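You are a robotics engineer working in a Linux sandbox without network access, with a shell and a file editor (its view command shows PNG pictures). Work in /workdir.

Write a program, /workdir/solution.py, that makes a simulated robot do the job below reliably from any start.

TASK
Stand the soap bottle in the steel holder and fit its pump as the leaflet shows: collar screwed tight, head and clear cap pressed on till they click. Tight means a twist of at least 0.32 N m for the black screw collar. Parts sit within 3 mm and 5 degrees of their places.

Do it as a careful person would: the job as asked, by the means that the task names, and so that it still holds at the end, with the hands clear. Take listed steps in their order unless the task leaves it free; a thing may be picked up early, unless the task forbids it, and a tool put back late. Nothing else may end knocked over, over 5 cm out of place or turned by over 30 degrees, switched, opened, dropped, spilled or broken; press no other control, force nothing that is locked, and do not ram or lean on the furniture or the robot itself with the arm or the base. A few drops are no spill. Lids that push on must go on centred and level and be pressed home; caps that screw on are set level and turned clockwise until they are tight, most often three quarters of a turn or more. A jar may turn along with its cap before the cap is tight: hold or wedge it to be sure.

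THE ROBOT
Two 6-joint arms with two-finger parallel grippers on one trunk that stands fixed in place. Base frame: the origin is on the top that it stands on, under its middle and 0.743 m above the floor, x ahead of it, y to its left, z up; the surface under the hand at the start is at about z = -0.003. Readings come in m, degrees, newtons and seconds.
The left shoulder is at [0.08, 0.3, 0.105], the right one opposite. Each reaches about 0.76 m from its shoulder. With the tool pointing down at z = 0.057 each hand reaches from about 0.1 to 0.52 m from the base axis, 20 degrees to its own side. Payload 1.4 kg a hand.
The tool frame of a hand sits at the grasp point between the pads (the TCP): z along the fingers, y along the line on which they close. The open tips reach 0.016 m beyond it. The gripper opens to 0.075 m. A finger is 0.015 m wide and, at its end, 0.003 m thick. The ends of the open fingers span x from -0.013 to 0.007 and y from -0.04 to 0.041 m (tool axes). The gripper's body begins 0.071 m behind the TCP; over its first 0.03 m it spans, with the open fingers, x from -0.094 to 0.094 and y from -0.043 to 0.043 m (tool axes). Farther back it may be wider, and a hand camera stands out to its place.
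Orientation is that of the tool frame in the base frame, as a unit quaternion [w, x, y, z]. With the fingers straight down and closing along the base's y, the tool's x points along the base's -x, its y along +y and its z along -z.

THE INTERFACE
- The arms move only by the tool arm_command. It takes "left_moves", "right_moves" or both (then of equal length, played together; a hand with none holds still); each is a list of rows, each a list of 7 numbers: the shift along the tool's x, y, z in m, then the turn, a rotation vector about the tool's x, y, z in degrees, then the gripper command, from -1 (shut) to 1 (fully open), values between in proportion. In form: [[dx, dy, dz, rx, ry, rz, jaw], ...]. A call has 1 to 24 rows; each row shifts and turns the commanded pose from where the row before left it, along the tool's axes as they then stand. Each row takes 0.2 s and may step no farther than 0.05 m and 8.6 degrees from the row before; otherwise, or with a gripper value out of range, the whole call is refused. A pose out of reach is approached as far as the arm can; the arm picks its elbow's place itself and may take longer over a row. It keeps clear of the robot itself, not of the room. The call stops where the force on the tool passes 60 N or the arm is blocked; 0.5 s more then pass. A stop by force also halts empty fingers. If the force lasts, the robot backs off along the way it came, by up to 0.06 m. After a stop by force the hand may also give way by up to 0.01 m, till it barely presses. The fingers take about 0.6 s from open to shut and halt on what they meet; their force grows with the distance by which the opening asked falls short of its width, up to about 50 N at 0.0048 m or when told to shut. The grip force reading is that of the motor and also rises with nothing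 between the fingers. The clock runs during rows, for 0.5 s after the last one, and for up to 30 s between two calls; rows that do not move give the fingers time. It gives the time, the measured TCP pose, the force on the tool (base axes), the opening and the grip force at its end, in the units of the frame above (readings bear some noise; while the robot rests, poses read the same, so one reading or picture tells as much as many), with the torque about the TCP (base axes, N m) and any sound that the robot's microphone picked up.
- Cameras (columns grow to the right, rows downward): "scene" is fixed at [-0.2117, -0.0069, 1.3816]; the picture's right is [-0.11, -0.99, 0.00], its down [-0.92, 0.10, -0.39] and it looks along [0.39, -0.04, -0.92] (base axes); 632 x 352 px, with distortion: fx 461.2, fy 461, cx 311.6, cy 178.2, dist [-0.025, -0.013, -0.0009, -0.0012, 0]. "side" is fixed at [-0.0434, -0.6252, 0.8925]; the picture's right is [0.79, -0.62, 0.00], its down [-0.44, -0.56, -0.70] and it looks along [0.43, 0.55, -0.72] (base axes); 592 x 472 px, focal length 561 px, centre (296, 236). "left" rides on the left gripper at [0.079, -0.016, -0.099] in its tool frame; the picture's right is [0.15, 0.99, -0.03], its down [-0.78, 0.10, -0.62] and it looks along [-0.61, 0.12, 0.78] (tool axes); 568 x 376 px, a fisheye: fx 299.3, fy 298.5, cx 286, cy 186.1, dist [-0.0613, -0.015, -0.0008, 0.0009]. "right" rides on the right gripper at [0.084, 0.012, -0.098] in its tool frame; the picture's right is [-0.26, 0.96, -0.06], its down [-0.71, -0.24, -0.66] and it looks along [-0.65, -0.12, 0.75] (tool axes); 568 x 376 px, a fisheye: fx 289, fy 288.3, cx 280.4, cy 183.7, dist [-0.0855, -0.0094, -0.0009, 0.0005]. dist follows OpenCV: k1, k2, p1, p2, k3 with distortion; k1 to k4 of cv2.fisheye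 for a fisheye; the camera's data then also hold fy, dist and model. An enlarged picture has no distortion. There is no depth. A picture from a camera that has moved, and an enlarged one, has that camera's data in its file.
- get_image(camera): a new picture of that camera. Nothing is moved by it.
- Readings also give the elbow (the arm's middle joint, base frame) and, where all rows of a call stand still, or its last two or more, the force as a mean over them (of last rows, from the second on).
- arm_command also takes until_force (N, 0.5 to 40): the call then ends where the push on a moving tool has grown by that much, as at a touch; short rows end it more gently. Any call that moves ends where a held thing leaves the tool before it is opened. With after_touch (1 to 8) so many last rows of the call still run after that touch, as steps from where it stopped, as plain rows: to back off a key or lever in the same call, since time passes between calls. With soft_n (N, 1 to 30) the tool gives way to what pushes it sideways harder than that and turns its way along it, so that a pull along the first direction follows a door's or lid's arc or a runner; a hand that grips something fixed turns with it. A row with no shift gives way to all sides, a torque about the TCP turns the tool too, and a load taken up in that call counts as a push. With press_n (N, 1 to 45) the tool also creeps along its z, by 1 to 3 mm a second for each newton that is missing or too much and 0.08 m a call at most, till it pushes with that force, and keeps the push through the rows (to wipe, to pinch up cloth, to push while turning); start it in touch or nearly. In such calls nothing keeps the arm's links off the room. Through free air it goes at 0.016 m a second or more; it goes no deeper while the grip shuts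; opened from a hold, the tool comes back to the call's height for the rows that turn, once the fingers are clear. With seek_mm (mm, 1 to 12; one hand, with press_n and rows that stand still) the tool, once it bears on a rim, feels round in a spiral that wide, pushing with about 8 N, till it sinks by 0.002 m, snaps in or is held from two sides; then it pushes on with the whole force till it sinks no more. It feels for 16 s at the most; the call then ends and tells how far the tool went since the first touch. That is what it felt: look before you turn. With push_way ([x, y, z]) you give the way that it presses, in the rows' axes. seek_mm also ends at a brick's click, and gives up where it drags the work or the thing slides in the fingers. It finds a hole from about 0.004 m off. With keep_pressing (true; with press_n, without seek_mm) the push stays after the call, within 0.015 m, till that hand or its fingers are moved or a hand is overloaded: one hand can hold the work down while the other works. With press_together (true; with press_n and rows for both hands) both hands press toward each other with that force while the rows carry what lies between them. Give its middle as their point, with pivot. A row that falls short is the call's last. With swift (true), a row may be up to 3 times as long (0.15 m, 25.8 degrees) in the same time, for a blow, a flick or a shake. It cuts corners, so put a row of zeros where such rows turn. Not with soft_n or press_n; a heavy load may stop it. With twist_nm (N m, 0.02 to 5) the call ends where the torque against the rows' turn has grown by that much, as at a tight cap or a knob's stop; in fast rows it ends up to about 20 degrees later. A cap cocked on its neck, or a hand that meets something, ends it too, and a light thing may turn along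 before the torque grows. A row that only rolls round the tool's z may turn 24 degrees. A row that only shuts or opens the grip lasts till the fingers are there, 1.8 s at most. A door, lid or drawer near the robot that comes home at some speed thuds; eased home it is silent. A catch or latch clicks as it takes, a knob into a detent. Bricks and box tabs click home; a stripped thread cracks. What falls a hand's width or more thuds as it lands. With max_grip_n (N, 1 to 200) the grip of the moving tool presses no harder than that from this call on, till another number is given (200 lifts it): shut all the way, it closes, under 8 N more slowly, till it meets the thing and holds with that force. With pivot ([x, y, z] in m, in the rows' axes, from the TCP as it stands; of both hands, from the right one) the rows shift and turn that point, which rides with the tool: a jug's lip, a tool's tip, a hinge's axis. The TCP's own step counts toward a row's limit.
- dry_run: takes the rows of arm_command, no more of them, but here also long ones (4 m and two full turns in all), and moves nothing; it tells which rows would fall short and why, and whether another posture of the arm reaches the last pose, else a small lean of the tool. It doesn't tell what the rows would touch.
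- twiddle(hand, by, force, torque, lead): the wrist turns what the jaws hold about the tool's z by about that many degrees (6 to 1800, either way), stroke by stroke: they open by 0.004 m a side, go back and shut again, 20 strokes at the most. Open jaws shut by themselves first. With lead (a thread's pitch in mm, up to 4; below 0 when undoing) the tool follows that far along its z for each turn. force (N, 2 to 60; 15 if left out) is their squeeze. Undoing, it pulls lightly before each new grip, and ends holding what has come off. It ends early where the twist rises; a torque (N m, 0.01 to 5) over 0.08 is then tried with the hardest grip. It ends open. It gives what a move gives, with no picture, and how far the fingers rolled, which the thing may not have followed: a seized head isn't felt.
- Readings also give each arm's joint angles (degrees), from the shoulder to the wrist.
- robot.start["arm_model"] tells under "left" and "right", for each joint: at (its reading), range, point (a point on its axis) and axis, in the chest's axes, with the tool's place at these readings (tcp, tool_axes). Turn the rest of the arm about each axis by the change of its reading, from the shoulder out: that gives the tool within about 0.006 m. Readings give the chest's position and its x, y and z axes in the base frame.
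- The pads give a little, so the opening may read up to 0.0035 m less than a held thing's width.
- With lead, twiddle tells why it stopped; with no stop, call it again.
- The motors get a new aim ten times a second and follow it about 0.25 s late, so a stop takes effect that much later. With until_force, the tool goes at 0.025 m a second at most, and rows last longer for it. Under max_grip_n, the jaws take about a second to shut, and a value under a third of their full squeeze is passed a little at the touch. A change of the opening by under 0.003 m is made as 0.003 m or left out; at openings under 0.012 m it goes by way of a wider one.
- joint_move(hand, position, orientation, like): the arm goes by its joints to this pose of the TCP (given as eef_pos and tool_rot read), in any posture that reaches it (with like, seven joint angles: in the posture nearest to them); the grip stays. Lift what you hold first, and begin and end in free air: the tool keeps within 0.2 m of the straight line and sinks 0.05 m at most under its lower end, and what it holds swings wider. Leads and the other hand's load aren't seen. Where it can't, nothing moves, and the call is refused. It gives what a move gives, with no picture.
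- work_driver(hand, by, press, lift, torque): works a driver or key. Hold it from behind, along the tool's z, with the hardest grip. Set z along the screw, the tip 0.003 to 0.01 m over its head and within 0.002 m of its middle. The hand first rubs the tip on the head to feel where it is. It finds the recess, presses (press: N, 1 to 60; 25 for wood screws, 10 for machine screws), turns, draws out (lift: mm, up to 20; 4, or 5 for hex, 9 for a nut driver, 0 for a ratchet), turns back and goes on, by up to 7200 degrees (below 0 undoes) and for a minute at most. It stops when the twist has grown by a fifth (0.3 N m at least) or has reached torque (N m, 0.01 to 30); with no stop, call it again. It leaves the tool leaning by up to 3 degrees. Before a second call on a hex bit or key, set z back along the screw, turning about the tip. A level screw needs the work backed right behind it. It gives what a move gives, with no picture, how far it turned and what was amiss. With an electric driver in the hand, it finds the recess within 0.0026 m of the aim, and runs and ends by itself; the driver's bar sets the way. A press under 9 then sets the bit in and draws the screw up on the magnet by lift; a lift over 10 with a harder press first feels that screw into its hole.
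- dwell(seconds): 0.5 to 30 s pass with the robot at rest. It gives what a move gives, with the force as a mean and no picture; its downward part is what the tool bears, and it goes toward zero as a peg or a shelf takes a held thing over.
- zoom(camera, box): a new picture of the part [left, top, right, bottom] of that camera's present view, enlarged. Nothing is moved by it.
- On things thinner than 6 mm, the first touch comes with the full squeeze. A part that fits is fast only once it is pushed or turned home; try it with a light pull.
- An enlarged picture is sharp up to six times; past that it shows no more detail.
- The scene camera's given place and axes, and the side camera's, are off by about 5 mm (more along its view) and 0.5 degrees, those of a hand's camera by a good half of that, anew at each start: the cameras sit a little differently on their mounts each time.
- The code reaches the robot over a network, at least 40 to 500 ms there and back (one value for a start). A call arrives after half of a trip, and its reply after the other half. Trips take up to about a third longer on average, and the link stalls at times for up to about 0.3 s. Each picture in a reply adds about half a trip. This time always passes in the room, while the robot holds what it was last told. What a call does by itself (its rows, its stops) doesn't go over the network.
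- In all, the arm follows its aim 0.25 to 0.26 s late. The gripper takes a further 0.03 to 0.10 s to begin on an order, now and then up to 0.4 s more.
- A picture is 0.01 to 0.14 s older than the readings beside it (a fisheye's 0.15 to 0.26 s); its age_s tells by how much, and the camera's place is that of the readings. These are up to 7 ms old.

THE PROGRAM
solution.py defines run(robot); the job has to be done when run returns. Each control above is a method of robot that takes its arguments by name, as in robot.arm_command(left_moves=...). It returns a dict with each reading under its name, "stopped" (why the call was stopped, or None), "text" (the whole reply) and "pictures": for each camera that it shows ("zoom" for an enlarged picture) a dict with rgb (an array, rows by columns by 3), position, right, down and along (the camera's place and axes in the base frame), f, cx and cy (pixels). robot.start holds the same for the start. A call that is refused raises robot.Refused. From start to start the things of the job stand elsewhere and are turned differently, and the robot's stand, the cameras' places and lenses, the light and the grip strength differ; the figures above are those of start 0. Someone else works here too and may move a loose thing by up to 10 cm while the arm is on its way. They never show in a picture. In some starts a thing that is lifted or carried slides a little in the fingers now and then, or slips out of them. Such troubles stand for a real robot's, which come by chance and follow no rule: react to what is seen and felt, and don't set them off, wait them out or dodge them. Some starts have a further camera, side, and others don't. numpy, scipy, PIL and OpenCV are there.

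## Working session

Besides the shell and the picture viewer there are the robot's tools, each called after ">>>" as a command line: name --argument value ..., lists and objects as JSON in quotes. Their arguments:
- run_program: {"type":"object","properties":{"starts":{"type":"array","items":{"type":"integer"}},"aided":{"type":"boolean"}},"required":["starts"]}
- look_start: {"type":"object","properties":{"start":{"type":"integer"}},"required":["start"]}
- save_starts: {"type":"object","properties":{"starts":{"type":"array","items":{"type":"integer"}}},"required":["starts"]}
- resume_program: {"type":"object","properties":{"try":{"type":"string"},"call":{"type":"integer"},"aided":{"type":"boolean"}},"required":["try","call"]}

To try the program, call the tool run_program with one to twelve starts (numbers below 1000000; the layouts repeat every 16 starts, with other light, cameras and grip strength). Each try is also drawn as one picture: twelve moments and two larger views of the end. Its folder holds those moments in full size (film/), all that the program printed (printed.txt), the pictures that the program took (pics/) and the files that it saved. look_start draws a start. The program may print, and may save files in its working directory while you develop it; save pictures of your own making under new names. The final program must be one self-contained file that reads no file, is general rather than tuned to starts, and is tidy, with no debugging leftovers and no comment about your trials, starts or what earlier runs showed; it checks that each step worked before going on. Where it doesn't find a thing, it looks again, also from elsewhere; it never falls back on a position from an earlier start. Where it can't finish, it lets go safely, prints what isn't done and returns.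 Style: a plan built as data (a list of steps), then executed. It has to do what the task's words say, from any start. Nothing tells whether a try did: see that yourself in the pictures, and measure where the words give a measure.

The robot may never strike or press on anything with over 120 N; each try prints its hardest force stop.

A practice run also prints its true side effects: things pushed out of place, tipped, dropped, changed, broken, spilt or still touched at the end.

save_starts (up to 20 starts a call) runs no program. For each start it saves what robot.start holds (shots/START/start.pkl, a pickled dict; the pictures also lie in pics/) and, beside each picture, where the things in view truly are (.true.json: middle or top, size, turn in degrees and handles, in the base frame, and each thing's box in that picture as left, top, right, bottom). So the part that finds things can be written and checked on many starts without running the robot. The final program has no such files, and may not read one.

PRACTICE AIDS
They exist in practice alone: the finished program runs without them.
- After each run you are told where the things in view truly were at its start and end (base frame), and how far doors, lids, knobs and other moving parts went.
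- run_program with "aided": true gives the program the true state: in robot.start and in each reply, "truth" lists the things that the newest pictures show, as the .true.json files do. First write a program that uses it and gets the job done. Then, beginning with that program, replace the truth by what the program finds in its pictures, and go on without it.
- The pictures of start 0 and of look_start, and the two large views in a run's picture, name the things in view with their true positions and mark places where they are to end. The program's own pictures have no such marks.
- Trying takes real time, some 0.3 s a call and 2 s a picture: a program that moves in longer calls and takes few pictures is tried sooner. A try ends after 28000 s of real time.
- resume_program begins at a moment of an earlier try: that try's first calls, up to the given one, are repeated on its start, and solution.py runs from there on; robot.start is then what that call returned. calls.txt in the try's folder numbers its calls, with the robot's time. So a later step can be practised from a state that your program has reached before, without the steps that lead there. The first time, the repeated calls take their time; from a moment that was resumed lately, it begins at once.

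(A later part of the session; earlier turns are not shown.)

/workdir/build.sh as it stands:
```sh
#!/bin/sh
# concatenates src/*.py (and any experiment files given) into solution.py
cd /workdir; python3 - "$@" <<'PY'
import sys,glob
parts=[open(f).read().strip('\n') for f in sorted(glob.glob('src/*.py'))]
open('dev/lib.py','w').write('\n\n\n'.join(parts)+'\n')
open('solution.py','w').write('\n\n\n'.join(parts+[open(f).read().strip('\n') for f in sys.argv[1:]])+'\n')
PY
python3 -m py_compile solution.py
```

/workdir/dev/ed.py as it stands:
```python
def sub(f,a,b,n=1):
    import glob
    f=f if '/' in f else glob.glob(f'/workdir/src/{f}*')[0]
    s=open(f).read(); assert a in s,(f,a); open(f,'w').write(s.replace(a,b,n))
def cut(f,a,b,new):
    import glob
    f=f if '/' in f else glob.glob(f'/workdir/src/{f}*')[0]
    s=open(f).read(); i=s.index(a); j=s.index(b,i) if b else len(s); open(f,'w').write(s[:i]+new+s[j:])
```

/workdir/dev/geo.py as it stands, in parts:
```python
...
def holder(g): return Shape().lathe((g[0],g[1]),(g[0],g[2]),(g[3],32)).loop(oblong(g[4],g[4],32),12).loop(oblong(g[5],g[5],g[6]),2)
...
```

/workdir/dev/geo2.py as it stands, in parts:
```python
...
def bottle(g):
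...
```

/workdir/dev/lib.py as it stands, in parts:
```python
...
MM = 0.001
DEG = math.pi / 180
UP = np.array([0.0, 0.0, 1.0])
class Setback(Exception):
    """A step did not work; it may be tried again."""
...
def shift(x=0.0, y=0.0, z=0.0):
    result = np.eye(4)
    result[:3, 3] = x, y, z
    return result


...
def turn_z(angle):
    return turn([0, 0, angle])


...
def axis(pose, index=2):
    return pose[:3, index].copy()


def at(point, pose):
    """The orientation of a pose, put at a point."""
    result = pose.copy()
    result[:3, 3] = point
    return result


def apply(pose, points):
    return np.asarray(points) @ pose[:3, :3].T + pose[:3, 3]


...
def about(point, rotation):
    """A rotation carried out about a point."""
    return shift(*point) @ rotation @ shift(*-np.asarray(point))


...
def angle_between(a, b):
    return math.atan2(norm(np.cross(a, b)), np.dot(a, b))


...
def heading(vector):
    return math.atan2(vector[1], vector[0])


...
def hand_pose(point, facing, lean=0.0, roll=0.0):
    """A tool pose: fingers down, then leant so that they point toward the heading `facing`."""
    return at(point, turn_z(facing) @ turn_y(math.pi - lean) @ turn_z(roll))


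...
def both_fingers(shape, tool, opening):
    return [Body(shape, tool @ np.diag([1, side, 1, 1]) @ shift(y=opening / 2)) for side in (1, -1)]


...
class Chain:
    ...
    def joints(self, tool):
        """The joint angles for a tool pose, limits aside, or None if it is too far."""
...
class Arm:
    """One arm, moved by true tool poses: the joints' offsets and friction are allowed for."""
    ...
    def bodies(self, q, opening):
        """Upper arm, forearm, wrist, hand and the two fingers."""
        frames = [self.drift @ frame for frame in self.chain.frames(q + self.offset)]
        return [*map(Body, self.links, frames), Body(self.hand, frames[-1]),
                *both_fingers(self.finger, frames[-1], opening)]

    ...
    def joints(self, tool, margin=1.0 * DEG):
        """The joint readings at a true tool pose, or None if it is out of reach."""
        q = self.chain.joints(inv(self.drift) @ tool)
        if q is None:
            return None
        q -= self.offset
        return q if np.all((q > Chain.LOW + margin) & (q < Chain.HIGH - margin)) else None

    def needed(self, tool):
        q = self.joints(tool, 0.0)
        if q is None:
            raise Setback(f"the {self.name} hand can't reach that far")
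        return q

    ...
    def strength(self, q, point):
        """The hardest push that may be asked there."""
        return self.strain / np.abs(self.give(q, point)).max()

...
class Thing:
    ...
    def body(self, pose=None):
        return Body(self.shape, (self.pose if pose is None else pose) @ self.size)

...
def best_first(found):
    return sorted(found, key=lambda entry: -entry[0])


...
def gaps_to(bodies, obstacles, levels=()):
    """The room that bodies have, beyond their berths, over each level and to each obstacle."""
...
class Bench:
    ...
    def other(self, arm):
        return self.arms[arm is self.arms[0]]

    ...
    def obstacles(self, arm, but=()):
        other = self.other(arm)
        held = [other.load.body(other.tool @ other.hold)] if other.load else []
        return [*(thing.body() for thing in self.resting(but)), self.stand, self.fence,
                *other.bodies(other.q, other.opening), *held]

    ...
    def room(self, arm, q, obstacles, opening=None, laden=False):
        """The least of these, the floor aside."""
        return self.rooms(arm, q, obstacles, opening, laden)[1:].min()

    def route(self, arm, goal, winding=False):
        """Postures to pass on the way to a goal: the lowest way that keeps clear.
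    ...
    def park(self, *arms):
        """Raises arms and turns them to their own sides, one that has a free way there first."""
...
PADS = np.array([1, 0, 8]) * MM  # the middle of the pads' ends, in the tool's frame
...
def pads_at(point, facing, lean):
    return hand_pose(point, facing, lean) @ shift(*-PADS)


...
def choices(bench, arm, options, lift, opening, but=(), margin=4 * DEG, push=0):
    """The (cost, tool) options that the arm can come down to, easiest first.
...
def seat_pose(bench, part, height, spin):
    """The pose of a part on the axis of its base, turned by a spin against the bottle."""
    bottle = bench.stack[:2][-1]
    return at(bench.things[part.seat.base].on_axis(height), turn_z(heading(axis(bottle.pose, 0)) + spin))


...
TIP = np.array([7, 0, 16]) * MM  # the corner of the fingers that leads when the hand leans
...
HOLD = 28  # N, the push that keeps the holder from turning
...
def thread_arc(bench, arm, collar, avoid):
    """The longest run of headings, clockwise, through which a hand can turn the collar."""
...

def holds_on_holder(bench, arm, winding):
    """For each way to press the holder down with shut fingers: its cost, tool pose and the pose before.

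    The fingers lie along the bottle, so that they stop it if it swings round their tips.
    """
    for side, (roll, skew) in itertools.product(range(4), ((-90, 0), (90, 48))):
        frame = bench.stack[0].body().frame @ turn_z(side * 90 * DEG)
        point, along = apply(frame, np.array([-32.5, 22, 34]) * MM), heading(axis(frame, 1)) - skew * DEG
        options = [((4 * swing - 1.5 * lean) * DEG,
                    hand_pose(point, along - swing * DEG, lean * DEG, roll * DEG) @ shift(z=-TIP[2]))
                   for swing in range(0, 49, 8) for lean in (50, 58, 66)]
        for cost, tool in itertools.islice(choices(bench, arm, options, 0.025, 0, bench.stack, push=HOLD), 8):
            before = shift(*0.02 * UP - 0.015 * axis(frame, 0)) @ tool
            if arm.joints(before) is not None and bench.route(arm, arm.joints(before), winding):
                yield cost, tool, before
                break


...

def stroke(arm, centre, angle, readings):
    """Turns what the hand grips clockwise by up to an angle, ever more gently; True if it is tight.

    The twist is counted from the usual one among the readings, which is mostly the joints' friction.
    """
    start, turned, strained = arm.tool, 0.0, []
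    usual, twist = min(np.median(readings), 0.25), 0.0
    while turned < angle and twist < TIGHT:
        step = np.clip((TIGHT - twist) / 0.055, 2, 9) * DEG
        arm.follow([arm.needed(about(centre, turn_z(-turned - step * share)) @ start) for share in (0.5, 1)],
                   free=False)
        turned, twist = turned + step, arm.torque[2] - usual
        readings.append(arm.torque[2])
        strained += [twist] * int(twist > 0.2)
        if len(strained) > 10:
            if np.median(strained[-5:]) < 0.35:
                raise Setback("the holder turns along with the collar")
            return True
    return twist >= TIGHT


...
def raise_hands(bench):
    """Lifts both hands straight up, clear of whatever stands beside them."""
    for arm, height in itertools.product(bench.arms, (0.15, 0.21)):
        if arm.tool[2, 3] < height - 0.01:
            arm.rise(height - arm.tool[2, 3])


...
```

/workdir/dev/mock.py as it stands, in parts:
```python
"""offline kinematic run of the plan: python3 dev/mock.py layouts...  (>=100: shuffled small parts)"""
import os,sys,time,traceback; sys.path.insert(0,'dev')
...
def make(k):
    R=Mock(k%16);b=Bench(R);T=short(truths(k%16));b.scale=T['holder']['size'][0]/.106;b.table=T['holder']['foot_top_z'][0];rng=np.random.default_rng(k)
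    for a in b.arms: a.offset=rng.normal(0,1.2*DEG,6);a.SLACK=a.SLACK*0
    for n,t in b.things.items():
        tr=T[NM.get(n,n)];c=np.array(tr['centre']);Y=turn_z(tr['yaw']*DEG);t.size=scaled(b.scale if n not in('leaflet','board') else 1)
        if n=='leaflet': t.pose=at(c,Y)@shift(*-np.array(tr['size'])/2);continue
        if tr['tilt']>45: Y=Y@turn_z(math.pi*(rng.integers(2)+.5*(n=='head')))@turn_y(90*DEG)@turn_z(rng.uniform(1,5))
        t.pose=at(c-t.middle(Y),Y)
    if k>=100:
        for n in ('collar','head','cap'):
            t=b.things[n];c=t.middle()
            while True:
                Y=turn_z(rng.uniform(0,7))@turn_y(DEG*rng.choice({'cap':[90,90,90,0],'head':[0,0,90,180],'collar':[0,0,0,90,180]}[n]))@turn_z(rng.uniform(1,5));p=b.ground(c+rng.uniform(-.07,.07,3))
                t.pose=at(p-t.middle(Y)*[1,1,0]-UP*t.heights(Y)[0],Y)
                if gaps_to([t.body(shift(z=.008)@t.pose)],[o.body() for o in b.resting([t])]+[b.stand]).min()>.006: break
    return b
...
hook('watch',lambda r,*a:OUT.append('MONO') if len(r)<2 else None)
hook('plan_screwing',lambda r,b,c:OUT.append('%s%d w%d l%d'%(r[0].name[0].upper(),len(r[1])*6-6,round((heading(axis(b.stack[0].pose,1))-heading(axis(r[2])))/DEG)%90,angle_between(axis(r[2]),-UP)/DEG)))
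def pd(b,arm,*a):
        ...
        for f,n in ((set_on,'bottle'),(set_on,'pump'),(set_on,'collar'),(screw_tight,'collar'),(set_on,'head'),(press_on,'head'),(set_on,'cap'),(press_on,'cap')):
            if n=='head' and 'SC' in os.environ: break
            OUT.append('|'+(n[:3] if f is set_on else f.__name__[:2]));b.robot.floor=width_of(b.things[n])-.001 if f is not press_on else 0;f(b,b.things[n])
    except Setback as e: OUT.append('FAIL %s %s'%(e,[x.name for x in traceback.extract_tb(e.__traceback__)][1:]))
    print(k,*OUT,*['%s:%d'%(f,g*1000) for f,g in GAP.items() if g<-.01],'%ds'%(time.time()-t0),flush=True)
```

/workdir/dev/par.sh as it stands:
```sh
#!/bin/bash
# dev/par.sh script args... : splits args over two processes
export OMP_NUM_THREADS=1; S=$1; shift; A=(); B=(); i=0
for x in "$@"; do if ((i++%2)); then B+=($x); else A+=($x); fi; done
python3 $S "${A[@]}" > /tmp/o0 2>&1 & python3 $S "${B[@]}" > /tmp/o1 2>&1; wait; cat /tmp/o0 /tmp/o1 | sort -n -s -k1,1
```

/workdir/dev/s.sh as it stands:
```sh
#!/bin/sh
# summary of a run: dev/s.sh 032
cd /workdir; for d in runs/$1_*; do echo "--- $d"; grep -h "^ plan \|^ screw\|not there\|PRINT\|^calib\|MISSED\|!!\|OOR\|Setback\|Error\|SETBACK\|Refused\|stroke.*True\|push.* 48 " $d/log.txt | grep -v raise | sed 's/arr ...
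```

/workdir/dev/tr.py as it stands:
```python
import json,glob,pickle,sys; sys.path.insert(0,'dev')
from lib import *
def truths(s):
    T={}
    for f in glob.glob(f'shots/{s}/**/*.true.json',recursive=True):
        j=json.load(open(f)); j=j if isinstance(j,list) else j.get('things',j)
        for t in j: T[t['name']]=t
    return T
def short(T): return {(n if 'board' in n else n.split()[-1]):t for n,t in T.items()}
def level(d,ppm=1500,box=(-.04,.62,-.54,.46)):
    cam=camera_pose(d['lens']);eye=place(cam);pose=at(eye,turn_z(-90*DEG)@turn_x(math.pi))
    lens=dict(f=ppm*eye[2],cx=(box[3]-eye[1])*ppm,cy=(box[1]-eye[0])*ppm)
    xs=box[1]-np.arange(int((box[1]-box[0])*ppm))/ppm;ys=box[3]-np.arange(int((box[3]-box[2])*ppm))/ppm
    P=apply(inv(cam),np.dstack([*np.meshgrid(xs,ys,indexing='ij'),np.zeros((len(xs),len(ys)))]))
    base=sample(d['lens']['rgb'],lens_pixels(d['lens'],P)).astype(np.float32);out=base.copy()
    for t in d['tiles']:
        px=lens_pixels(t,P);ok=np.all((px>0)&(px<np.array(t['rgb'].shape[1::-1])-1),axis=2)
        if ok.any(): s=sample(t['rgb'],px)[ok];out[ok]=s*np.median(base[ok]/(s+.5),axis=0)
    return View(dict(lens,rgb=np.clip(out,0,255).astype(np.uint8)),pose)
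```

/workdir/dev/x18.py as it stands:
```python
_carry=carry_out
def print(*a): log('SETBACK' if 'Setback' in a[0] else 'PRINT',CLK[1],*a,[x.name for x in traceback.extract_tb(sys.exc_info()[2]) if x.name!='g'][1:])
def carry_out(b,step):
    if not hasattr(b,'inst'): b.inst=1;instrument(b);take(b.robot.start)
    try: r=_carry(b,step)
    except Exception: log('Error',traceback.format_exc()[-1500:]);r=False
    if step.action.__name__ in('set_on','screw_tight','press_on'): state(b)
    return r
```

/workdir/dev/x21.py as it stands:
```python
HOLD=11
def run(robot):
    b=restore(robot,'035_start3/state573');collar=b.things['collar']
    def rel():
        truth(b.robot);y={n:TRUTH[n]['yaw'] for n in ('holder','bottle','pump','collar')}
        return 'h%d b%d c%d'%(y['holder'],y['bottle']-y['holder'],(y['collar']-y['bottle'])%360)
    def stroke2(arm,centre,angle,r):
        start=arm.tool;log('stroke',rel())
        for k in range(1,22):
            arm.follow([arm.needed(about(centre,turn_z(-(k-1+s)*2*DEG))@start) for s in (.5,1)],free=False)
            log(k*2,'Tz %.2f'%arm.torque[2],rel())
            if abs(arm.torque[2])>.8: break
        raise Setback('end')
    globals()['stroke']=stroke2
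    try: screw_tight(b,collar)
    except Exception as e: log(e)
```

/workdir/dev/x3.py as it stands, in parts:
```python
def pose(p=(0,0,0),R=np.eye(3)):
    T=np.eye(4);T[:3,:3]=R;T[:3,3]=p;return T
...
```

```bash
cd /workdir && python3 - <<'E'
import sys; sys.path.insert(0,'dev')
from ed import *
cut('88','def holds_on_holder','\n\ndef stroke','''def braces(bench, arm):
    """Ways to press the holder down with shut fingers whose edge lies against a corner of the bottle.

    For each: the twist that it can take, the tool pose, and the pose from which it is approached.
    """
    edges = {-90: [(7, 0, 16), (7, 0, -30)], 90: [(-5, 0, 16), (-36, 0, -20)]}
    for side, skew in itertools.product(range(0, 360, 90), np.array([3, 13, 24, 35, 46]) * DEG):
        frame = bench.stack[1].body().frame @ turn_z(side * DEG + skew)
        corner = apply(turn_z(-skew), [-18.6, 18.6, 0])
        tip = np.array([math.sqrt(44 ** 2 - (corner[1] + 11) ** 2), corner[1] + 5.5, 23.5])
        for (roll, (front, back)), lean in itertools.product(edges.items(), (50, 58, 66)):
            tool = hand_pose(UP, 0, lean * DEG, roll * DEG)
            facing = heading(axis(frame, 0)) - heading(apply(tool, front) - apply(tool, back))
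            tool = at(apply(frame, tip * MM), turn_z(facing) @ tool) @ shift(*np.multiply(front, -MM))
            before = shift(*0.02 * UP + 0.015 * axis(frame, 1)) @ tool
            if arm.joints(before) is not None and any(choices(bench, arm, [(0, tool)], 0.025, 0, bench.stack)):
                force = min(0.8 * arm.strength(arm.joints(tool), apply(tool, TIP * UP)), HOLD)
                yield force * (tip[0] - corner[0]) * MM, tool, before


def plan_screwing(bench, collar):
    """The arm that turns, its run of headings, and the other hand's poses on and over the holder."""
    found = []
    for arm, helper in itertools.permutations(bench.arms):
        for twist, tool, before in braces(bench, helper):
            arc = thread_arc(bench, arm, collar, helper.bodies(helper.needed(tool), 0))
            if len(arc) > 7:
                found.append((len(arc) * min(twist, 1.0) ** 2, arm, arc, tool, before))
    for _, arm, arc, tool, before in best_first(found):
        helper = bench.other(arm)
        if bench.route(helper, helper.needed(before), winding=True):
            return arm, arc, tool, before
    raise Setback("the hands can't get at the collar and the holder together")
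''')
sub('dev/mock.py',"""OUT.append('%s%d w%d l%d'%(r[0].name[0].upper(),len(r[1])*6-6,round((heading(axis(b.stack[0].pose,1))-heading(axis(r[2])))/DEG)%90,angle_between(axis(r[2]),-UP)/DEG)))""","""OUT.append('%s%d T%.2f %s g%.1f l%d'%(r[0].name[0].upper(),len(r[1])*6-6,[t for t,x,_ in braces(b,b.other(r[0])) if np.allclose(x,r[2])][0],'back' if axis(r[2],1)[2]*np.sign(axis(hand_pose(UP,0,1,1.57),1)[2])>0 else 'straight',1+1000*gaps_to(both_fingers(r[0].finger,r[2],0),[b.stack[1].body()])[0],angle_between(axis(r[2]),-UP)/DEG)))""")
sub('dev/mock.py',"            if n=='head' and 'SC' in os.environ: break\n","""            if n=='head' and 'SC' in os.environ: break
            if f is set_on and 'SC' in os.environ: t=b.things[n];t.pose=seat_pose(b,t,t.seat.rest,0);b.stack.append(t);continue
""")
E
./build.sh; time SC=1 dev/par.sh dev/mock.py $(seq 0 15) 2>&1 | cut -c1-200
```

```text
Traceback (most recent call last):
  File "/workdir/dev/mock.py", line 84, in <module>
    OUT.append('|'+(n[:3] if f is set_on else f.__name__[:2]));b.robot.floor=width_of(b.things[n])-.001 if f is not press_on else 0;f(b,b.things[n])
                                                                                                                                    ~^^^^^^^^^^^^^^^
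  File "/workdir/dev/lib.py", line 2051, in screw_tight
    helper.drift = correct(bench.view(helper, point, 0.06, bench.stack), bench.stack, point) @ helper.drift
                           ~~~~~~~~~~^^^^^^^^^^^^^^^^^^^^^^^^^^^^^^^^^^
  File "/workdir/dev/lib.py", line 1188, in view
    view = arm.view(point, radius)
  File "/workdir/dev/lib.py", line 859, in view
    return View(zoom_on(self.robot, self.name, self.lens, camera, point, radius), camera,
                ~~~~~~~^^^^^^^^^^^^^^^^^^^^^^^^^^^^^^^^^^^^^^^^^^^^^^^^^^^^^^^^^
  File "/workdir/dev/lib.py", line 159, in zoom_on
    return robot.zoom(camera=name, box=[*low.tolist(), *high.tolist()])["pictures"]["zoom"]
           ^^^^^^^^^^
AttributeError: 'Mock' object has no attribute 'zoom'
Traceback (most recent call last):
  File "/workdir/dev/mock.py", line 84, in <module>
    OUT.append('|'+(n[:3] if f is set_on else f.__name__[:2]));b.robot.floor=width_of(b.things[n])-.001 if f is not press_on else 0;f(b,b.things[n])
                                                                                                                                    ~^^^^^^^^^^^^^^^
  File "/workdir/dev/lib.py", line 2051, in screw_tight
    helper.drift = correct(bench.view(helper, point, 0.06, bench.stack), bench.stack, point) @ helper.drift
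                           ~~~~~~~~~~^^^^^^^^^^^^^^^^^^^^^^^^^^^^^^^^^^
  File "/workdir/dev/lib.py", line 1188, in view
    view = arm.view(point, radius)
  File "/workdir/dev/lib.py", line 859, in view
    return View(zoom_on(self.robot, self.name, self.lens, camera, point, radius), camera,
                ~~~~~~~^^^^^^^^^^^^^^^^^^^^^^^^^^^^^^^^^^^^^^^^^^^^^^^^^^^^^^^^^
  File "/workdir/dev/lib.py", line 159, in zoom_on
    return robot.zoom(camera=name, box=[*low.tolist(), *high.tolist()])["pictures"]["zoom"]
           ^^^^^^^^^^
AttributeError: 'Mock' object has no attribute 'zoom'
real	0m10.239s
user	0m18.053s
sys	0m0.132s
```

```bash
cd /workdir && python3 - <<'E'
import sys; sys.path.insert(0,'dev')
from ed import *
sub('dev/mock.py',"b.stack.append(t);continue","b.stack.append(t);b.view=lambda *a:0;lib.correct=lambda *a:np.eye(4);continue")
sub('dev/mock.py',"    if k>=100:\n","    if k>=100:\n        t=b.things['holder'];t.pose=shift(*rng.uniform(-.02,.02,2))@t.pose@turn_z(rng.uniform(0,7))\n")
E
time SC=1 dev/par.sh dev/mock.py $(seq 0 15) 2>&1 | cut -c1-200 | tail -20
```

```text
0 |sc R114 T0.85 back g2.0 l66 F24 17s
1 |sc R96 T0.99 back g2.9 l66 F29 13s
2 |sc L120 T0.97 back g3.4 l66 F28 16s
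3 |sc R90 T0.99 back g3.0 l66 F29 16s
4 |sc R108 T0.99 back g3.0 l66 F29 16s
5 |sc L144 T1.24 back g-0.9 l66 F26 17s
6 |sc R66 T1.13 straight g2.2 l66 F27 4s
7 |sc R72 T0.85 back g-0.5 l66 F20 9s
8 |sc L156 T1.03 back g-0.9 l66 F24 18s
9 |sc R78 T0.99 straight g2.2 l66 F29 4s
10 |sc R108 T0.85 back g3.0 l66 F24 21s
11 |sc R66 T1.15 straight g2.2 l66 F27 5s
12 |sc L102 T1.06 back g-1.4 l66 F22 19s
13 |sc L144 T1.16 back g-1.4 l66 F24 18s
14 |sc R78 T1.20 back g-0.5 l66 F29 17s
15 |sc R84 T0.86 back g-0.5 l66 F21 17s
real	2m12.692s
user	3m55.830s
sys	0m0.078s
```

```bash
cd /workdir && python3 - <<'E'
import sys; sys.path.insert(0,'dev')
from ed import *
sub('88','(-36, 0, -20)','(-48, 0, -30)')
sub('88','corner[1] + 5.5','corner[1] + 5.3')
sub('dev/x21.py','HOLD=11\n','_p=Arm.push;Arm.push=lambda a,p,f:_p(a,p,11)\n')
sub('dev/x21.py','range(1,22)','range(1,18)')
E
./build.sh dev/dbg.py dev/x21.py
```

```text
(no output)
```

>>> resume_program --try "035_start3" --call 573 --aided true

```text
start 3: the program ran to its end; ended at 765 s after 79 calls; force stops 0; side effects: pump holder is still touched; pump collar is still touched; pump bottle is still touched; picture: runs/045_start3/film.png
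truly, at the start (base frame, m): steel holder middle [0.347, -0.025, 0.01], turned -172.0 degrees; hand soap bottle middle [0.398, 0.126, 0.054], turned -74.0 degrees; foaming pump middle [0.379, 0.215, 0.074], turned -2.0 degrees; black screw collar middle [0.324, -0.324, 0.014], turned -112.0 degrees; white pump head middle [0.385, -0.228, 0.004], turned 2.0 degrees; clear cap middle [0.188, -0.305, 0.012], turned 0.0 degrees; pump leaflet middle [0.533, -0.291, 0.135], turned -95.0 degrees; bottle board middle [0.336, 0.181, 0.048], turned -89.0 degrees; cap board middle [0.31, -0.314, -0.002], turned -89.0 degrees
truly, at the end (base frame, m): steel holder middle [0.342, -0.033, 0.01], turned 148.0 degrees; hand soap bottle middle [0.342, -0.031, 0.058], turned 146.0 degrees; foaming pump middle [0.343, -0.031, 0.082], turned -89.0 degrees; black screw collar middle [0.342, -0.03, 0.111], turned -33.0 degrees; white pump head middle [0.385, -0.228, 0.004], turned 2.0 degrees; clear cap middle [0.188, -0.305, 0.012], turned 0.0 degrees; bottle board middle [0.336, 0.181, 0.048], turned -89.0 degrees; cap board middle [0.31, -0.314, -0.002], turned -89.0 degrees; pump leaflet middle [0.533, -0.291, 0.135], turned -95.0 degrees
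```

```bash
cd /workdir && cat runs/045_start3/log.txt | cut -c1-110
```

```text
restored [-0.12 -0.05  0.17 -0.17 -0.01  0.04]
restored [ 0.31  0.03 -0.05  0.11 -0.31  0.13]
== screw_tight collar [0, 573] cpu 0
 screw left arc 156 helper [ 22.  15.  53. -25.  55.  51.]
  push 590 28  F [ 0.8  1.2 13.8]
  meas 595 collar #1 sc [0.57] [0.72] side 1.1 z -12.7 tilt 0.6 spin 0.0 P105.77 hold [10.3  3.9 43.2]
  meas 598 collar #2 sc [0.57] [0.79] side 1.4 z -12.7 tilt 0.7 spin 0.0 P105.69 hold [1.9 0.3 9.5]
  gripped 36.2
stroke h175 b0 c183
2 Tz 0.10 h175 b-1 c183
4 Tz 0.24 h175 b-2 c183
6 Tz 0.36 h174 b-2 c182
8 Tz 0.30 h172 b-3 c183
10 Tz 0.25 h169 b-2 c183
12 Tz 0.23 h168 b-3 c183
14 Tz 0.32 h166 b-3 c183
16 Tz 0.38 h164 b-2 c182
18 Tz 0.47 h162 b-2 c183
20 Tz 0.49 h161 b-2 c182
22 Tz 0.51 h159 b-2 c182
24 Tz 0.48 h157 b-1 c181
26 Tz 0.51 h156 b-2 c181
28 Tz 0.56 h154 b-2 c181
30 Tz 0.54 h152 b-2 c181
32 Tz 0.45 h150 b-2 c181
34 Tz 0.45 h148 b-2 c181
end
```

```bash
cd /workdir && cat > /tmp/g4.py <<'E'
import sys; sys.path.insert(0,'dev')
import mock
from mock import *
Arm.play=mock._play
for k in map(int,sys.argv[1:]):
    b=make(k);raise_hands(b);b.park(*b.arms)
    for n in('bottle','pump','collar'):
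        t=b.things[n];t.pose=seat_pose(b,t,t.seat.rest,0);b.stack.append(t)
    R=[]
    for a in b.arms:
        for side,roll,lean,h in itertools.product(range(0,360,90),(0,180),range(45,91,9),(33,45,60,75)):
            tool=b.stack[1].pose@turn_z(side*DEG)@pads_at((-.010,0,h*MM),0,lean*DEG)@about(PADS,turn_z(roll*DEG))
            q=a.joints(tool,4*DEG)
            if q is None or b.room(a,q,b.obstacles(a,b.stack[1:]),.06)<.003: continue
            R.append((len(thread_arc(b,b.other(a),b.things['collar'],a.bodies(q,.044)))*6-6,a.name[0],side,roll,lean,h))
    print(k,len(R),sorted(R)[::-1][:3],flush=True)
E
dev/par.sh /tmp/g4.py $(seq 0 15)
```

```text
0 48 [(-6, 'r', 270, 0, 72, 75), (-6, 'r', 270, 0, 63, 75), (-6, 'r', 270, 0, 63, 60)]
1 48 [(-6, 'r', 270, 180, 63, 75), (-6, 'r', 270, 180, 54, 75), (-6, 'r', 270, 180, 54, 60)]
2 47 [(-6, 'r', 180, 180, 63, 75), (-6, 'r', 180, 180, 54, 75), (-6, 'r', 180, 180, 54, 60)]
3 49 [(-6, 'r', 270, 180, 63, 75), (-6, 'r', 270, 180, 54, 75), (-6, 'r', 270, 180, 54, 60)]
4 52 [(-6, 'r', 90, 180, 63, 75), (-6, 'r', 90, 180, 54, 75), (-6, 'r', 90, 180, 54, 60)]
5 46 [(-6, 'r', 180, 180, 63, 75), (-6, 'r', 180, 180, 54, 75), (-6, 'r', 180, 180, 54, 60)]
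6 50 [(-6, 'r', 270, 0, 72, 75), (-6, 'r', 270, 0, 63, 75), (-6, 'r', 270, 0, 63, 60)]
7 32 [(-6, 'r', 270, 180, 63, 75), (-6, 'r', 270, 180, 54, 75), (-6, 'r', 270, 180, 54, 60)]
8 36 [(-6, 'r', 270, 0, 72, 75), (-6, 'r', 270, 0, 63, 75), (-6, 'r', 270, 0, 63, 60)]
9 45 [(-6, 'r', 270, 0, 72, 75), (-6, 'r', 270, 0, 63, 75), (-6, 'r', 270, 0, 63, 60)]
10 43 [(-6, 'r', 270, 0, 63, 75), (-6, 'r', 270, 0, 63, 60), (-6, 'r', 270, 0, 54, 75)]
11 43 [(-6, 'r', 270, 0, 72, 75), (-6, 'r', 270, 0, 63, 75), (-6, 'r', 270, 0, 63, 60)]
12 45 [(-6, 'r', 90, 0, 63, 75), (-6, 'r', 90, 0, 54, 75), (-6, 'r', 90, 0, 54, 60)]
13 44 [(-6, 'r', 270, 180, 54, 75), (-6, 'r', 270, 180, 54, 60), (-6, 'r', 270, 180, 45, 75)]
14 45 [(-6, 'r', 90, 180, 45, 75), (-6, 'r', 90, 0, 63, 75), (-6, 'r', 90, 0, 63, 60)]
15 44 [(-6, 'r', 270, 180, 54, 75), (-6, 'r', 270, 180, 54, 60), (-6, 'r', 270, 180, 45, 75)]
```

```bash
cd /workdir && python3 - <<'E'
import sys; sys.path.insert(0,'dev')
from ed import *
sub('88','corner[1] + 5.3','corner[1] + 4.3')
sub('88','(corner[1] + 11) ** 2','(corner[1] + 10) ** 2')
sub('88','44 ** 2','45 ** 2')
sub('88','yield force * (tip[0] - corner[0]) * MM, tool, before','yield 0.4 * force * (tip[0] - corner[0] + 30) * MM, tool, before')
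sub('88','min(twist, 1.0) ** 2','min(twist, 0.8) ** 4')
sub('88','For each: the twist that it can take','For each: about the twist that it can take')
E
./build.sh; time SC=1 dev/par.sh dev/mock.py $(seq 0 15) $(seq 100 115) 2>&1 | cut -c1-200 | paste - - | column -t -s$'\t'
```

```text
bash: column: command not found

real	3m41.738s
user	6m52.837s
sys	0m0.208s
```

```bash
cd /workdir && cat /tmp/o0 /tmp/o1 | sort -n | sed 's/|sc //; s/straight/s/; s/back/b/' | paste - - - ; ./build.sh dev/dbg.py dev/x18.py
```

```text
0 R114 T0.69 b g4.0 l66 F29 18s	1 R102 T0.70 b g1.3 l66 F26 14s	2 R78 T0.76 b g2.1 l66 F29 16s
3 R96 T0.70 b g1.4 l66 F26 16s	4 R114 T0.76 b g1.4 l66 F30 17s	5 L168 T0.63 b g0.1 l66 F21 18s
6 R60 T0.80 s g1.3 l66 F27 5s	7 R72 T0.62 b g-0.4 l66 F21 14s	8 L156 T0.77 b g-0.2 l66 F26 18s
9 R60 T0.76 s g1.9 l66 F29 4s	10 R120 T0.68 b g4.3 l66 F28 22s	11 R60 T0.80 s g1.3 l66 F27 5s
12 R72 T0.76 s g2.3 l66 F30 7s	13 L138 T0.82 b g-1.7 l66 F26 19s	14 R84 T0.84 b g-0.4 l66 F31 16s
15 R78 T0.69 s g1.9 l66 F29 5s	100 L108 T0.62 b g4.3 l66 F25 12s	101 L168 T0.75 b g1.1 l66 F28 18s
102 R60 T0.84 s g1.3 l66 F30 5s	103 R60 T0.68 s g2.3 l66 F28 5s	104 L156 T0.58 b g-0.2 l66 F19 8s
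105 R66 T0.76 s g1.9 l66 F30 park:-13 screw:-12 4s	106 R108 T0.75 b g-0.1 l66 F25 20s	107 R96 T0.76 b g0.9 l66 F30 16s
108 R54 T0.66 b g0.3 l66 F22 18s	109 L126 T0.76 b g-1.7 l66 F24 19s	110 R84 T0.76 b g-0.4 l66 F26 17s
111 R114 T0.65 b g3.9 l66 F27 18s	112 L120 T0.76 b g0.3 l66 F26 7s	113 R66 T0.76 s g1.9 l66 F30 6s
114 L54 T0.71 b g-0.4 l66 F22 7s	115 R48 T0.84 s g1.0 l66 F29 6s	
```

>>> run_program --starts '[40,45,62,47]' --aided true

```text
start 40: the program ran to its end; ended at 1081 s after 775 calls; force stops 0; side effects: none; picture: runs/046_start40/film.png
truly, at the start (base frame, m): steel holder middle [0.264, -0.043, 0.007], turned 123.0 degrees; hand soap bottle middle [0.246, 0.171, 0.05], turned -15.0 degrees; foaming pump middle [0.301, 0.216, 0.07], turned 29.0 degrees; black screw collar middle [0.311, -0.26, 0.011], turned 169.0 degrees; white pump head middle [0.157, -0.246, 0.002], turned -84.0 degrees; clear cap middle [0.259, -0.226, 0.017], turned 63.0 degrees; pump leaflet middle [0.501, -0.293, 0.116], turned -87.0 degrees; bottle board middle [0.281, 0.166, 0.044], turned -60.0 degrees; cap board middle [0.261, -0.212, -0.005], turned -86.0 degrees
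truly, at the end (base frame, m): steel holder middle [0.264, -0.043, 0.007], turned 123.0 degrees; hand soap bottle middle [0.265, -0.042, 0.053], turned 33.0 degrees; foaming pump middle [0.264, -0.042, 0.077], turned -16.0 degrees; black screw collar middle [0.265, -0.042, 0.106], turned 170.0 degrees; white pump head middle [0.263, -0.04, 0.144], turned -149.0 degrees; clear cap middle [0.265, -0.042, 0.136], turned 175.0 degrees; cap board middle [0.261, -0.212, -0.005], turned -86.0 degrees; bottle board middle [0.281, 0.166, 0.044], turned -60.0 degrees; pump leaflet middle [0.501, -0.293, 0.116], turned -87.0 degrees

start 45: the program ran to its end; ended at 1186 s after 785 calls; force stops 0; side effects: none; picture: runs/046_start45/film.png
truly, at the start (base frame, m): steel holder middle [0.266, 0.004, 0.01], turned -128.0 degrees; hand soap bottle middle [0.265, 0.292, 0.056], turned 135.0 degrees; foaming pump middle [0.323, 0.283, 0.076], turned 116.0 degrees; black screw collar middle [0.268, -0.084, 0.007], turned 178.0 degrees; white pump head middle [0.194, -0.214, 0.012], turned 90.0 degrees; clear cap middle [0.449, -0.2, 0.013], turned 178.0 degrees; bottle board middle [0.28, 0.246, 0.049], turned -88.0 degrees; pump leaflet middle [0.562, -0.222, 0.12], turned -84.0 degrees; cap board middle [0.28, -0.191, -0.002], turned -96.0 degrees
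truly, at the end (base frame, m): steel holder middle [0.266, 0.005, 0.01], turned -128.0 degrees; hand soap bottle middle [0.267, 0.005, 0.059], turned -38.0 degrees; foaming pump middle [0.266, 0.005, 0.084], turned 51.0 degrees; black screw collar middle [0.267, 0.005, 0.114], turned -113.0 degrees; white pump head middle [0.268, 0.007, 0.154], turned 143.0 degrees; clear cap middle [0.449, -0.2, 0.013], turned 178.0 degrees; bottle board middle [0.28, 0.246, 0.049], turned -87.0 degrees; cap board middle [0.28, -0.191, -0.002], turned -96.0 degrees

start 62: the program ran to its end; ended at 1444 s after 1019 calls; force stops 0; side effects: none; picture: runs/046_start62/film.png
truly, at the start (base frame, m): steel holder middle [0.346, -0.034, 0.015], turned 23.0 degrees; hand soap bottle middle [0.027, 0.11, 0.054], turned 12.0 degrees; foaming pump middle [0.16, 0.192, 0.077], turned -112.0 degrees; black screw collar middle [0.404, -0.162, 0.02], turned -104.0 degrees; white pump head middle [0.432, -0.218, 0.018], turned 2.0 degrees; clear cap middle [0.447, -0.132, 0.026], turned 133.0 degrees; cap board middle [0.405, -0.202, 0.003], turned -47.0 degrees; bottle board middle [0.148, 0.14, 0.052], turned -51.0 degrees; pump leaflet middle [0.687, -0.121, 0.138], turned -52.0 degrees
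truly, at the end (base frame, m): steel holder middle [0.346, -0.034, 0.015], turned 23.0 degrees; hand soap bottle middle [0.346, -0.034, 0.061], turned 23.0 degrees; foaming pump middle [0.346, -0.034, 0.085], turned -152.0 degrees; black screw collar middle [0.346, -0.034, 0.113], turned -96.0 degrees; white pump head middle [0.348, -0.033, 0.15], turned 113.0 degrees; clear cap middle [0.346, -0.034, 0.142], turned 165.0 degrees; bottle board middle [0.147, 0.14, 0.052], turned -51.0 degrees; cap board middle [0.405, -0.202, 0.003], turned -47.0 degrees

start 47: the program ran to its end; ended at 972 s after 749 calls; force stops 0; side effects: none; picture: runs/046_start47/film.png
truly, at the start (base frame, m): steel holder middle [0.257, -0.112, 0.007], turned 40.0 degrees; hand soap bottle middle [0.349, 0.044, 0.054], turned -57.0 degrees; foaming pump middle [0.355, 0.139, 0.074], turned 85.0 degrees; black screw collar middle [0.226, -0.37, 0.012], turned -147.0 degrees; white pump head middle [0.365, -0.327, 0.01], turned -60.0 degrees; clear cap middle [0.282, -0.338, 0.018], turned 117.0 degrees; cap board middle [0.292, -0.356, -0.005], turned -121.0 degrees; bottle board middle [0.315, 0.099, 0.047], turned -83.0 degrees; pump leaflet middle [0.556, -0.461, 0.114], turned -95.0 degrees
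truly, at the end (base frame, m): steel holder middle [0.257, -0.112, 0.007], turned 40.0 degrees; hand soap bottle middle [0.258, -0.112, 0.057], turned -50.0 degrees; foaming pump middle [0.257, -0.113, 0.082], turned 52.0 degrees; black screw collar middle [0.258, -0.112, 0.112], turned -135.0 degrees; white pump head middle [0.256, -0.114, 0.152], turned -51.0 degrees; clear cap middle [0.258, -0.112, 0.144], turned -124.0 degrees; cap board middle [0.292, -0.356, -0.005], turned -121.0 degrees; pump leaflet middle [0.556, -0.461, 0.114], turned -95.0 degrees
```

```bash
cd /workdir && dev/s.sh 046 200 | grep -v "plan .* direct\|None snap"
```

```text
--- runs/046_start40
calib 15 [0.77 0.76 0.77] [0.59 0.78 0.58] least 0.38571698194312515
 screw left arc 144 helper [23 10 55 1 63 25]
 stroke 470 True 13 13 9 10 19 50 62 F [ 2.9 -6.5 1.2]
 stroke 483 True 52 64 F [ 2.6 -6.3 0.5]
 plan head left LAYOVER 90 q [-77 35 8 -1 -7 6] lean 51
 plan head left LAYOVER 0 q [ -8 -6 53 61 40 -110] lean 45
 push 653 48 click F [-0.9 0.9 7.1]
 push 764 48 click F [ 0.2 1.5 15.9]
PRINT 775 The bottle stands in its holder with pump, collar, head and cap fitted []
TRUE holder[264 -43 7] y123 t0 bottle[ 1 1 46] y33 t0 pump[ 0 1 70] y-16 t0 collar[ 1 1 99] y170 t0 head[ -1 3 137] y-149 t1 cap[ 1 1 129] y175 t0
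--- runs/046_start45
calib 15 [0.8 0.76 0.8 ] [0.68 0.75 0.57] least 0.6679470727530369
 screw left arc 138 helper [ 32 13 55 -18 58 48]
 stroke 510 True 12 9 7 10 11 8 5 11 18 56 F [-5.5 3.1 -4.4]
 stroke 518 True 77 F [ 1.1 -3.7 0.5]
 push 613 48 click F [-0.3 1.7 30.3]
SETBACK 641 Setback in the step 'set the clear cap on the collar': no hand can take the cap where it is ['set_on', 'fetch', 'plan_grasp']
SETBACK 668 Setback in the step 'set the clear cap on the collar': no hand can take the cap where it is ['set_on', 'fetch', 'plan_grasp']
SETBACK 695 Setback in the step 'set the clear cap on the collar': no hand can take the cap where it is ['set_on', 'fetch', 'plan_grasp']
SETBACK 723 Setback in the step 'set the clear cap on the collar': no hand can take the cap where it is ['set_on', 'fetch', 'plan_grasp']
SETBACK 750 Setback in the step 'set the clear cap on the collar': no hand can take the cap where it is ['set_on', 'fetch', 'plan_grasp']
SETBACK 777 Setback in the step 'set the clear cap on the collar': no hand can take the cap where it is ['set_on', 'fetch', 'plan_grasp']
PRINT 785 Not done: set the clear cap on the collar; press the clear cap till it clicks []
TRUE holder[266 5 10] y-128 t0 bottle[ 1 0 49] y-38 t0 pump[ 0 0 74] y51 t0 collar[ 1 0 104] y-113 t0 head[ 2 2 144] y143 t0 cap[ 183 -205 3] y178 t90
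--- runs/046_start47
calib 15 [0.72 0.63 0.71] [0.69 0.62 0.76] least 0.4158105291441028
 screw right arc 72 helper [-42 40 13 -6 -54 -52]
 !! [431.8, 320] stopped in row 3 (left hand): the arm was blocked (hand on something outside); the commanded pose is now the measured one None
SETBACK 320 Setback in the step 'screw the collar tight': the left arm stopped: stopped in row 3 (left hand): the arm was blocked (hand on something outside); the commanded pose is now the measured on
 screw right arc 72 helper [-42 40 13 -6 -54 -52]
 stroke 562 True 41 60 F [ 2.5 -0.1 0.3]
 stroke 574 True 63 F [ 0.5 -0.4 -0.4]
 push 642 48 click F [ 2.1 2.2 12.4]
 push 738 48 click F [ 1.5 0.3 16.8]
PRINT 749 The bottle stands in its holder with pump, collar, head and cap fitted []
TRUE holder[ 257 -112 7] y40 t0 bottle[ 1 0 50] y-50 t0 pump[ 0 -1 75] y52 t0 collar[ 1 0 105] y-135 t0 head[ -1 -2 145] y-51 t1 cap[ 1 0 137] y-124 t0
--- runs/046_start62
calib 14 [0.81 0.64 0.78] [0.69 0.8 0.67] least 0.637115762957268
SETBACK 189 Setback in the step 'stand the bottle in the holder': the bottle doesn't go in ['set_on']
SETBACK 208 Setback in the step 'stand the bottle in the holder': there is no clear way for the left arm ['stand_down', 'park', 'travel']
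 screw right arc 90 helper [-67 21 44 -25 48 57]
 stroke 772 True 12 8 9 15 16 38 55 64 F [4.9 2.9 0.3]
 stroke 779 True 71 F [5.2 2.1 3.1]
 push 870 48 click F [ 1.5 0.9 17.1]
 push 1007 48 click F [-0.3 0 26.6]
PRINT 1019 The bottle stands in its holder with pump, collar, head and cap fitted []
TRUE holder[346 -34 15] y23 t0 bottle[ 0 0 46] y23 t0 pump[ 0 0 70] y-152 t0 collar[ 0 0 98] y-96 t0 head[ 2 1 135] y113 t0 cap[ 0 0 127] y165 t0
```

```bash
cd /workdir && sed -n '/== set_on bottle/,/== set_on pump/p' runs/046_start62/log.txt | sed 's/array//g; s/  */ /g; s/\.\([] ]\)/\1/g' | cut -c1-170 | head -60; ls runs/046_start45/state*; grep "recog.*cap" runs/046_start45/log.txt | head -4; grep survey runs/046_start45/log.txt | head -1
```

```text
== set_on bottle [168.0, 108] cpu 47
 recog 117 bottle #4 [0.6 0.66] sup 226 True [ 23 113 56] t8 h-140
 plan bottle left direct q [-110 -28 49 51 17 -28] lean 26
 meas 122 bottle #5 sc [0.56] at [ 24.5 112.4 54.9] t8 hold [31.9 -7.3 70.7]
 meas 124 bottle #6 sc [0.61] at [ 24.7 111.9 54.9] t8 hold [18 -6.6 41.7]
 meas 126 bottle #7 sc [0.65] at [ 24.6 112.7 55.7] t8 hold [10.7 -1.5 23.5]
 meas 128 bottle #8 sc [0.64] at [ 24.4 112.6 55.9] t8 hold [0.8 0.2 5.5]
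 gripped 41.6
 meas 134 bottle #9 sc [0.61] at [ 25.2 117.9 94.1] t10 hold [1.8 0.3 7.4]
 watch ('left', ([-47., 21., -7., 48., -12., 16])) ('right', ([ 84., -18., 40., 44., -40., 16]))
 meas 143 bottle #10 sc [0.6 0.55] [0.83 0.76] side 4.5 z 55.5 tilt 0.5 spin 0.3 hold [1.4 0.3 7.8]
 meas 150 bottle #11 sc [0.59 0.65] [0.82 0.77] side 2.7 z 50.3 tilt 0.4 spin -0.3 hold [1.5 0.2 7.7]
 meas 159 bottle #12 sc [0.59 0.6 ] [0.84 0.78] side 0.6 z 35.2 tilt 0.3 spin -0.4 hold [1.4 0.2 7.8]
 push 161 3 F [ 2.5 -3.5 2 ]
 meas 163 bottle #13 sc [0.59 0.59] [0.84 0.77] side 10.0 z 31.4 tilt 2.5 spin -0.4 hold [1.5 0.1 7.6]
 meas 172 bottle #14 sc [0.6 0.6] [0.84 0.78] side 0.7 z 38.5 tilt 0.3 spin -0.3 hold [1.4 0.1 7.7]
 push 174 3 F [ 0.5 -0.5 -1 ]
 meas 176 bottle #15 sc [0.6 0.65] [0.86 0.77] side 0.4 z 14.6 tilt 0.4 spin 0.1 hold [1.5 0.3 7.5]
 meas 185 bottle #16 sc [0.61 0.59] [0.84 0.78] side 0.8 z 36.5 tilt 0.2 spin -0.0 hold [1.5 0.1 7.6]
 push 187 3 F [ 0.1 0.4 -1.4]
 meas 189 bottle #17 sc [0.61 0.7 ] [0.85 0.77] side 0.5 z 29.6 tilt 0.5 spin -0.1 hold [1.5 0.2 7.5]
SETBACK 189 Setback in the step 'stand the bottle in the holder': the bottle doesn't go in ['set_on']
 gripped 41.6
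 gripped 41.6
SETBACK 208 Setback in the step 'stand the bottle in the holder': there is no clear way for the left arm ['stand_down', 'park', 'travel']
 stood down 219
TRUE holder[346 -34 15] y23 t0 bottle[-317 147 39] y12 t9 pump[-186 226 62] y-112 t0 collar[ 58 -128 5] y-104 t0 head[ 86 -184 3] y2 t0 cap[101 -98 11] y133 t90
 recog 227 holder #18 [0.84 0.86] sup 231 True [338 -41 15] t0 h-26
== set_on bottle [345.1, 227] cpu 63
 recog 239 bottle #19 [0.6 0.66] sup 227 True [ 25 116 55] t9 h-140
 plan bottle left direct q [-110 -28 49 52 17 -28] lean 26
 meas 244 bottle #20 sc [0.57] at [ 26.5 114.7 54.9] t9 hold [32 -6 67.5]
 meas 246 bottle #21 sc [0.59] at [ 27.1 114.4 54.9] t9 hold [17 -6 44.1]
 meas 248 bottle #22 sc [0.64] at [ 26.8 115.1 56 ] t9 hold [ 7.6 -3 23.8]
 meas 250 bottle #23 sc [0.67] at [ 26.8 115.2 55.7] t9 hold [-0.8 -1.2 7.6]
 gripped 41.6
 meas 258 bottle #24 sc [0.62] at [ 27 116.8 96.7] t9 hold [1.4 0.4 7.9]
 watch ('left', ([-46., 21., -7., 49., -12., 16])) ('right', ([ 33., -40., 49., 34., 20., 24]))
 meas 267 bottle #25 sc [0.59 0.7 ] [0.81 0.79] side 4.8 z 54.8 tilt 0.5 spin 1.2 hold [1.4 0.5 8.1]
 meas 272 bottle #26 sc [0.62 0.67] [0.82 0.8 ] side 3.5 z 50.9 tilt 0.4 spin -1.0 hold [1.1 0.3 8.3]
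 meas 278 bottle #27 sc [0.61 0.68] [0.81 0.79] side 1.5 z 54.4 tilt 0.5 spin -0.1 hold [1.2 0.3 8.2]
 meas 287 bottle #28 sc [0.61 0.7 ] [0.84 0.84] side 3.0 z 34.1 tilt 0.6 spin -0.1 hold [1.2 0.3 8.2]
 meas 295 bottle #29 sc [0.62 0.7 ] [0.84 0.83] side 1.4 z 34.5 tilt 0.3 spin 0.1 hold [1.2 0.3 8.2]
 meas 303 bottle #30 sc [0.63 0.7 ] [0.83 0.83] side 0.5 z 35.5 tilt 0.2 spin 0.0 hold [1.3 0.3 8.1]
 push 305 3 F [ 0.4 0.1 -1 ]
 meas 307 bottle #31 sc [0.61 0.71] [0.88 0.83] side 0.7 z 14.3 tilt 0.3 spin 0.1 hold [1.3 0.3 8.2]
 meas 316 bottle #32 sc [0.63 0.69] [0.84 0.84] side 1.2 z 36.4 tilt 0.1 spin 0.1 hold [1.2 0.3 8.2]
 meas 324 bottle #33 sc [0.62 0.7 ] [0.83 0.84] side 0.5 z 36.2 tilt 0.1 spin 0.1 hold [1.3 0.3 8.1]
 push 326 3 F [ 1.1 0.8 -0.7]
 meas 328 bottle #34 sc [0.61 0.73] [0.86 0.83] side 0.2 z 11.8 tilt 0.7 spin 0.1 hold [1.2 0.3 8.2]
 push 330 4 F [-1.7 2.5 -0.3]
 meas 336 bottle #35 sc [0.62 0.72] [0.75 0.83] side 0.9 z 10.4 tilt 0.3 spin 0.1 hold [38.6 -4.3 47.8]
TRUE holder[346 -34 15] y23 t0 bottle[-1 0 46] y24 t0 pump[-186 226 62] y-112 t0 collar[ 58 -128 5] y-104 t0 head[ 86 -184 3] y2 t0 cap[101 -98 11] y133 t90
== set_on pump [488.6, 342] cpu 76
runs/046_start45/state124.pkl
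runs/046_start45/state223.pkl
runs/046_start45/state287.pkl
runs/046_start45/state347.pkl
runs/046_start45/state545.pkl
runs/046_start45/state625.pkl
runs/046_start45/state627.pkl
runs/046_start45/state655.pkl
runs/046_start45/state682.pkl
runs/046_start45/state710.pkl
runs/046_start45/state737.pkl
runs/046_start45/state764.pkl
  recog 102 cap #1 [0.57 0.35] sup 60 True [ 455. -201.   11.] t90 h87
  recog 639 cap #62 [0.58 0.42] sup 73 True [ 455. -201.   11.] t90 h87
  recog 666 cap #64 [0.5  0.32] sup 42 True [ 455. -201.   11.] t89 h88
  recog 693 cap #66 [0.57 0.35] sup 57 True [ 455. -201.   11.] t90 h87
survey [14.7, 28] leaflet[ 3 -8  6] t0/0 holder[  5 -13   6] t0/0 rack[  2 -21   6] t0/0 board[  6 -10   6] t0/0 bottle[  5 -14  -3] t1/0 pump[  2 -19   7] t0/0 collar[  6 -12   6] t1/0 head[ 8 -9 -1] t1/0 cap[ 4 -9  6] t90/90
```

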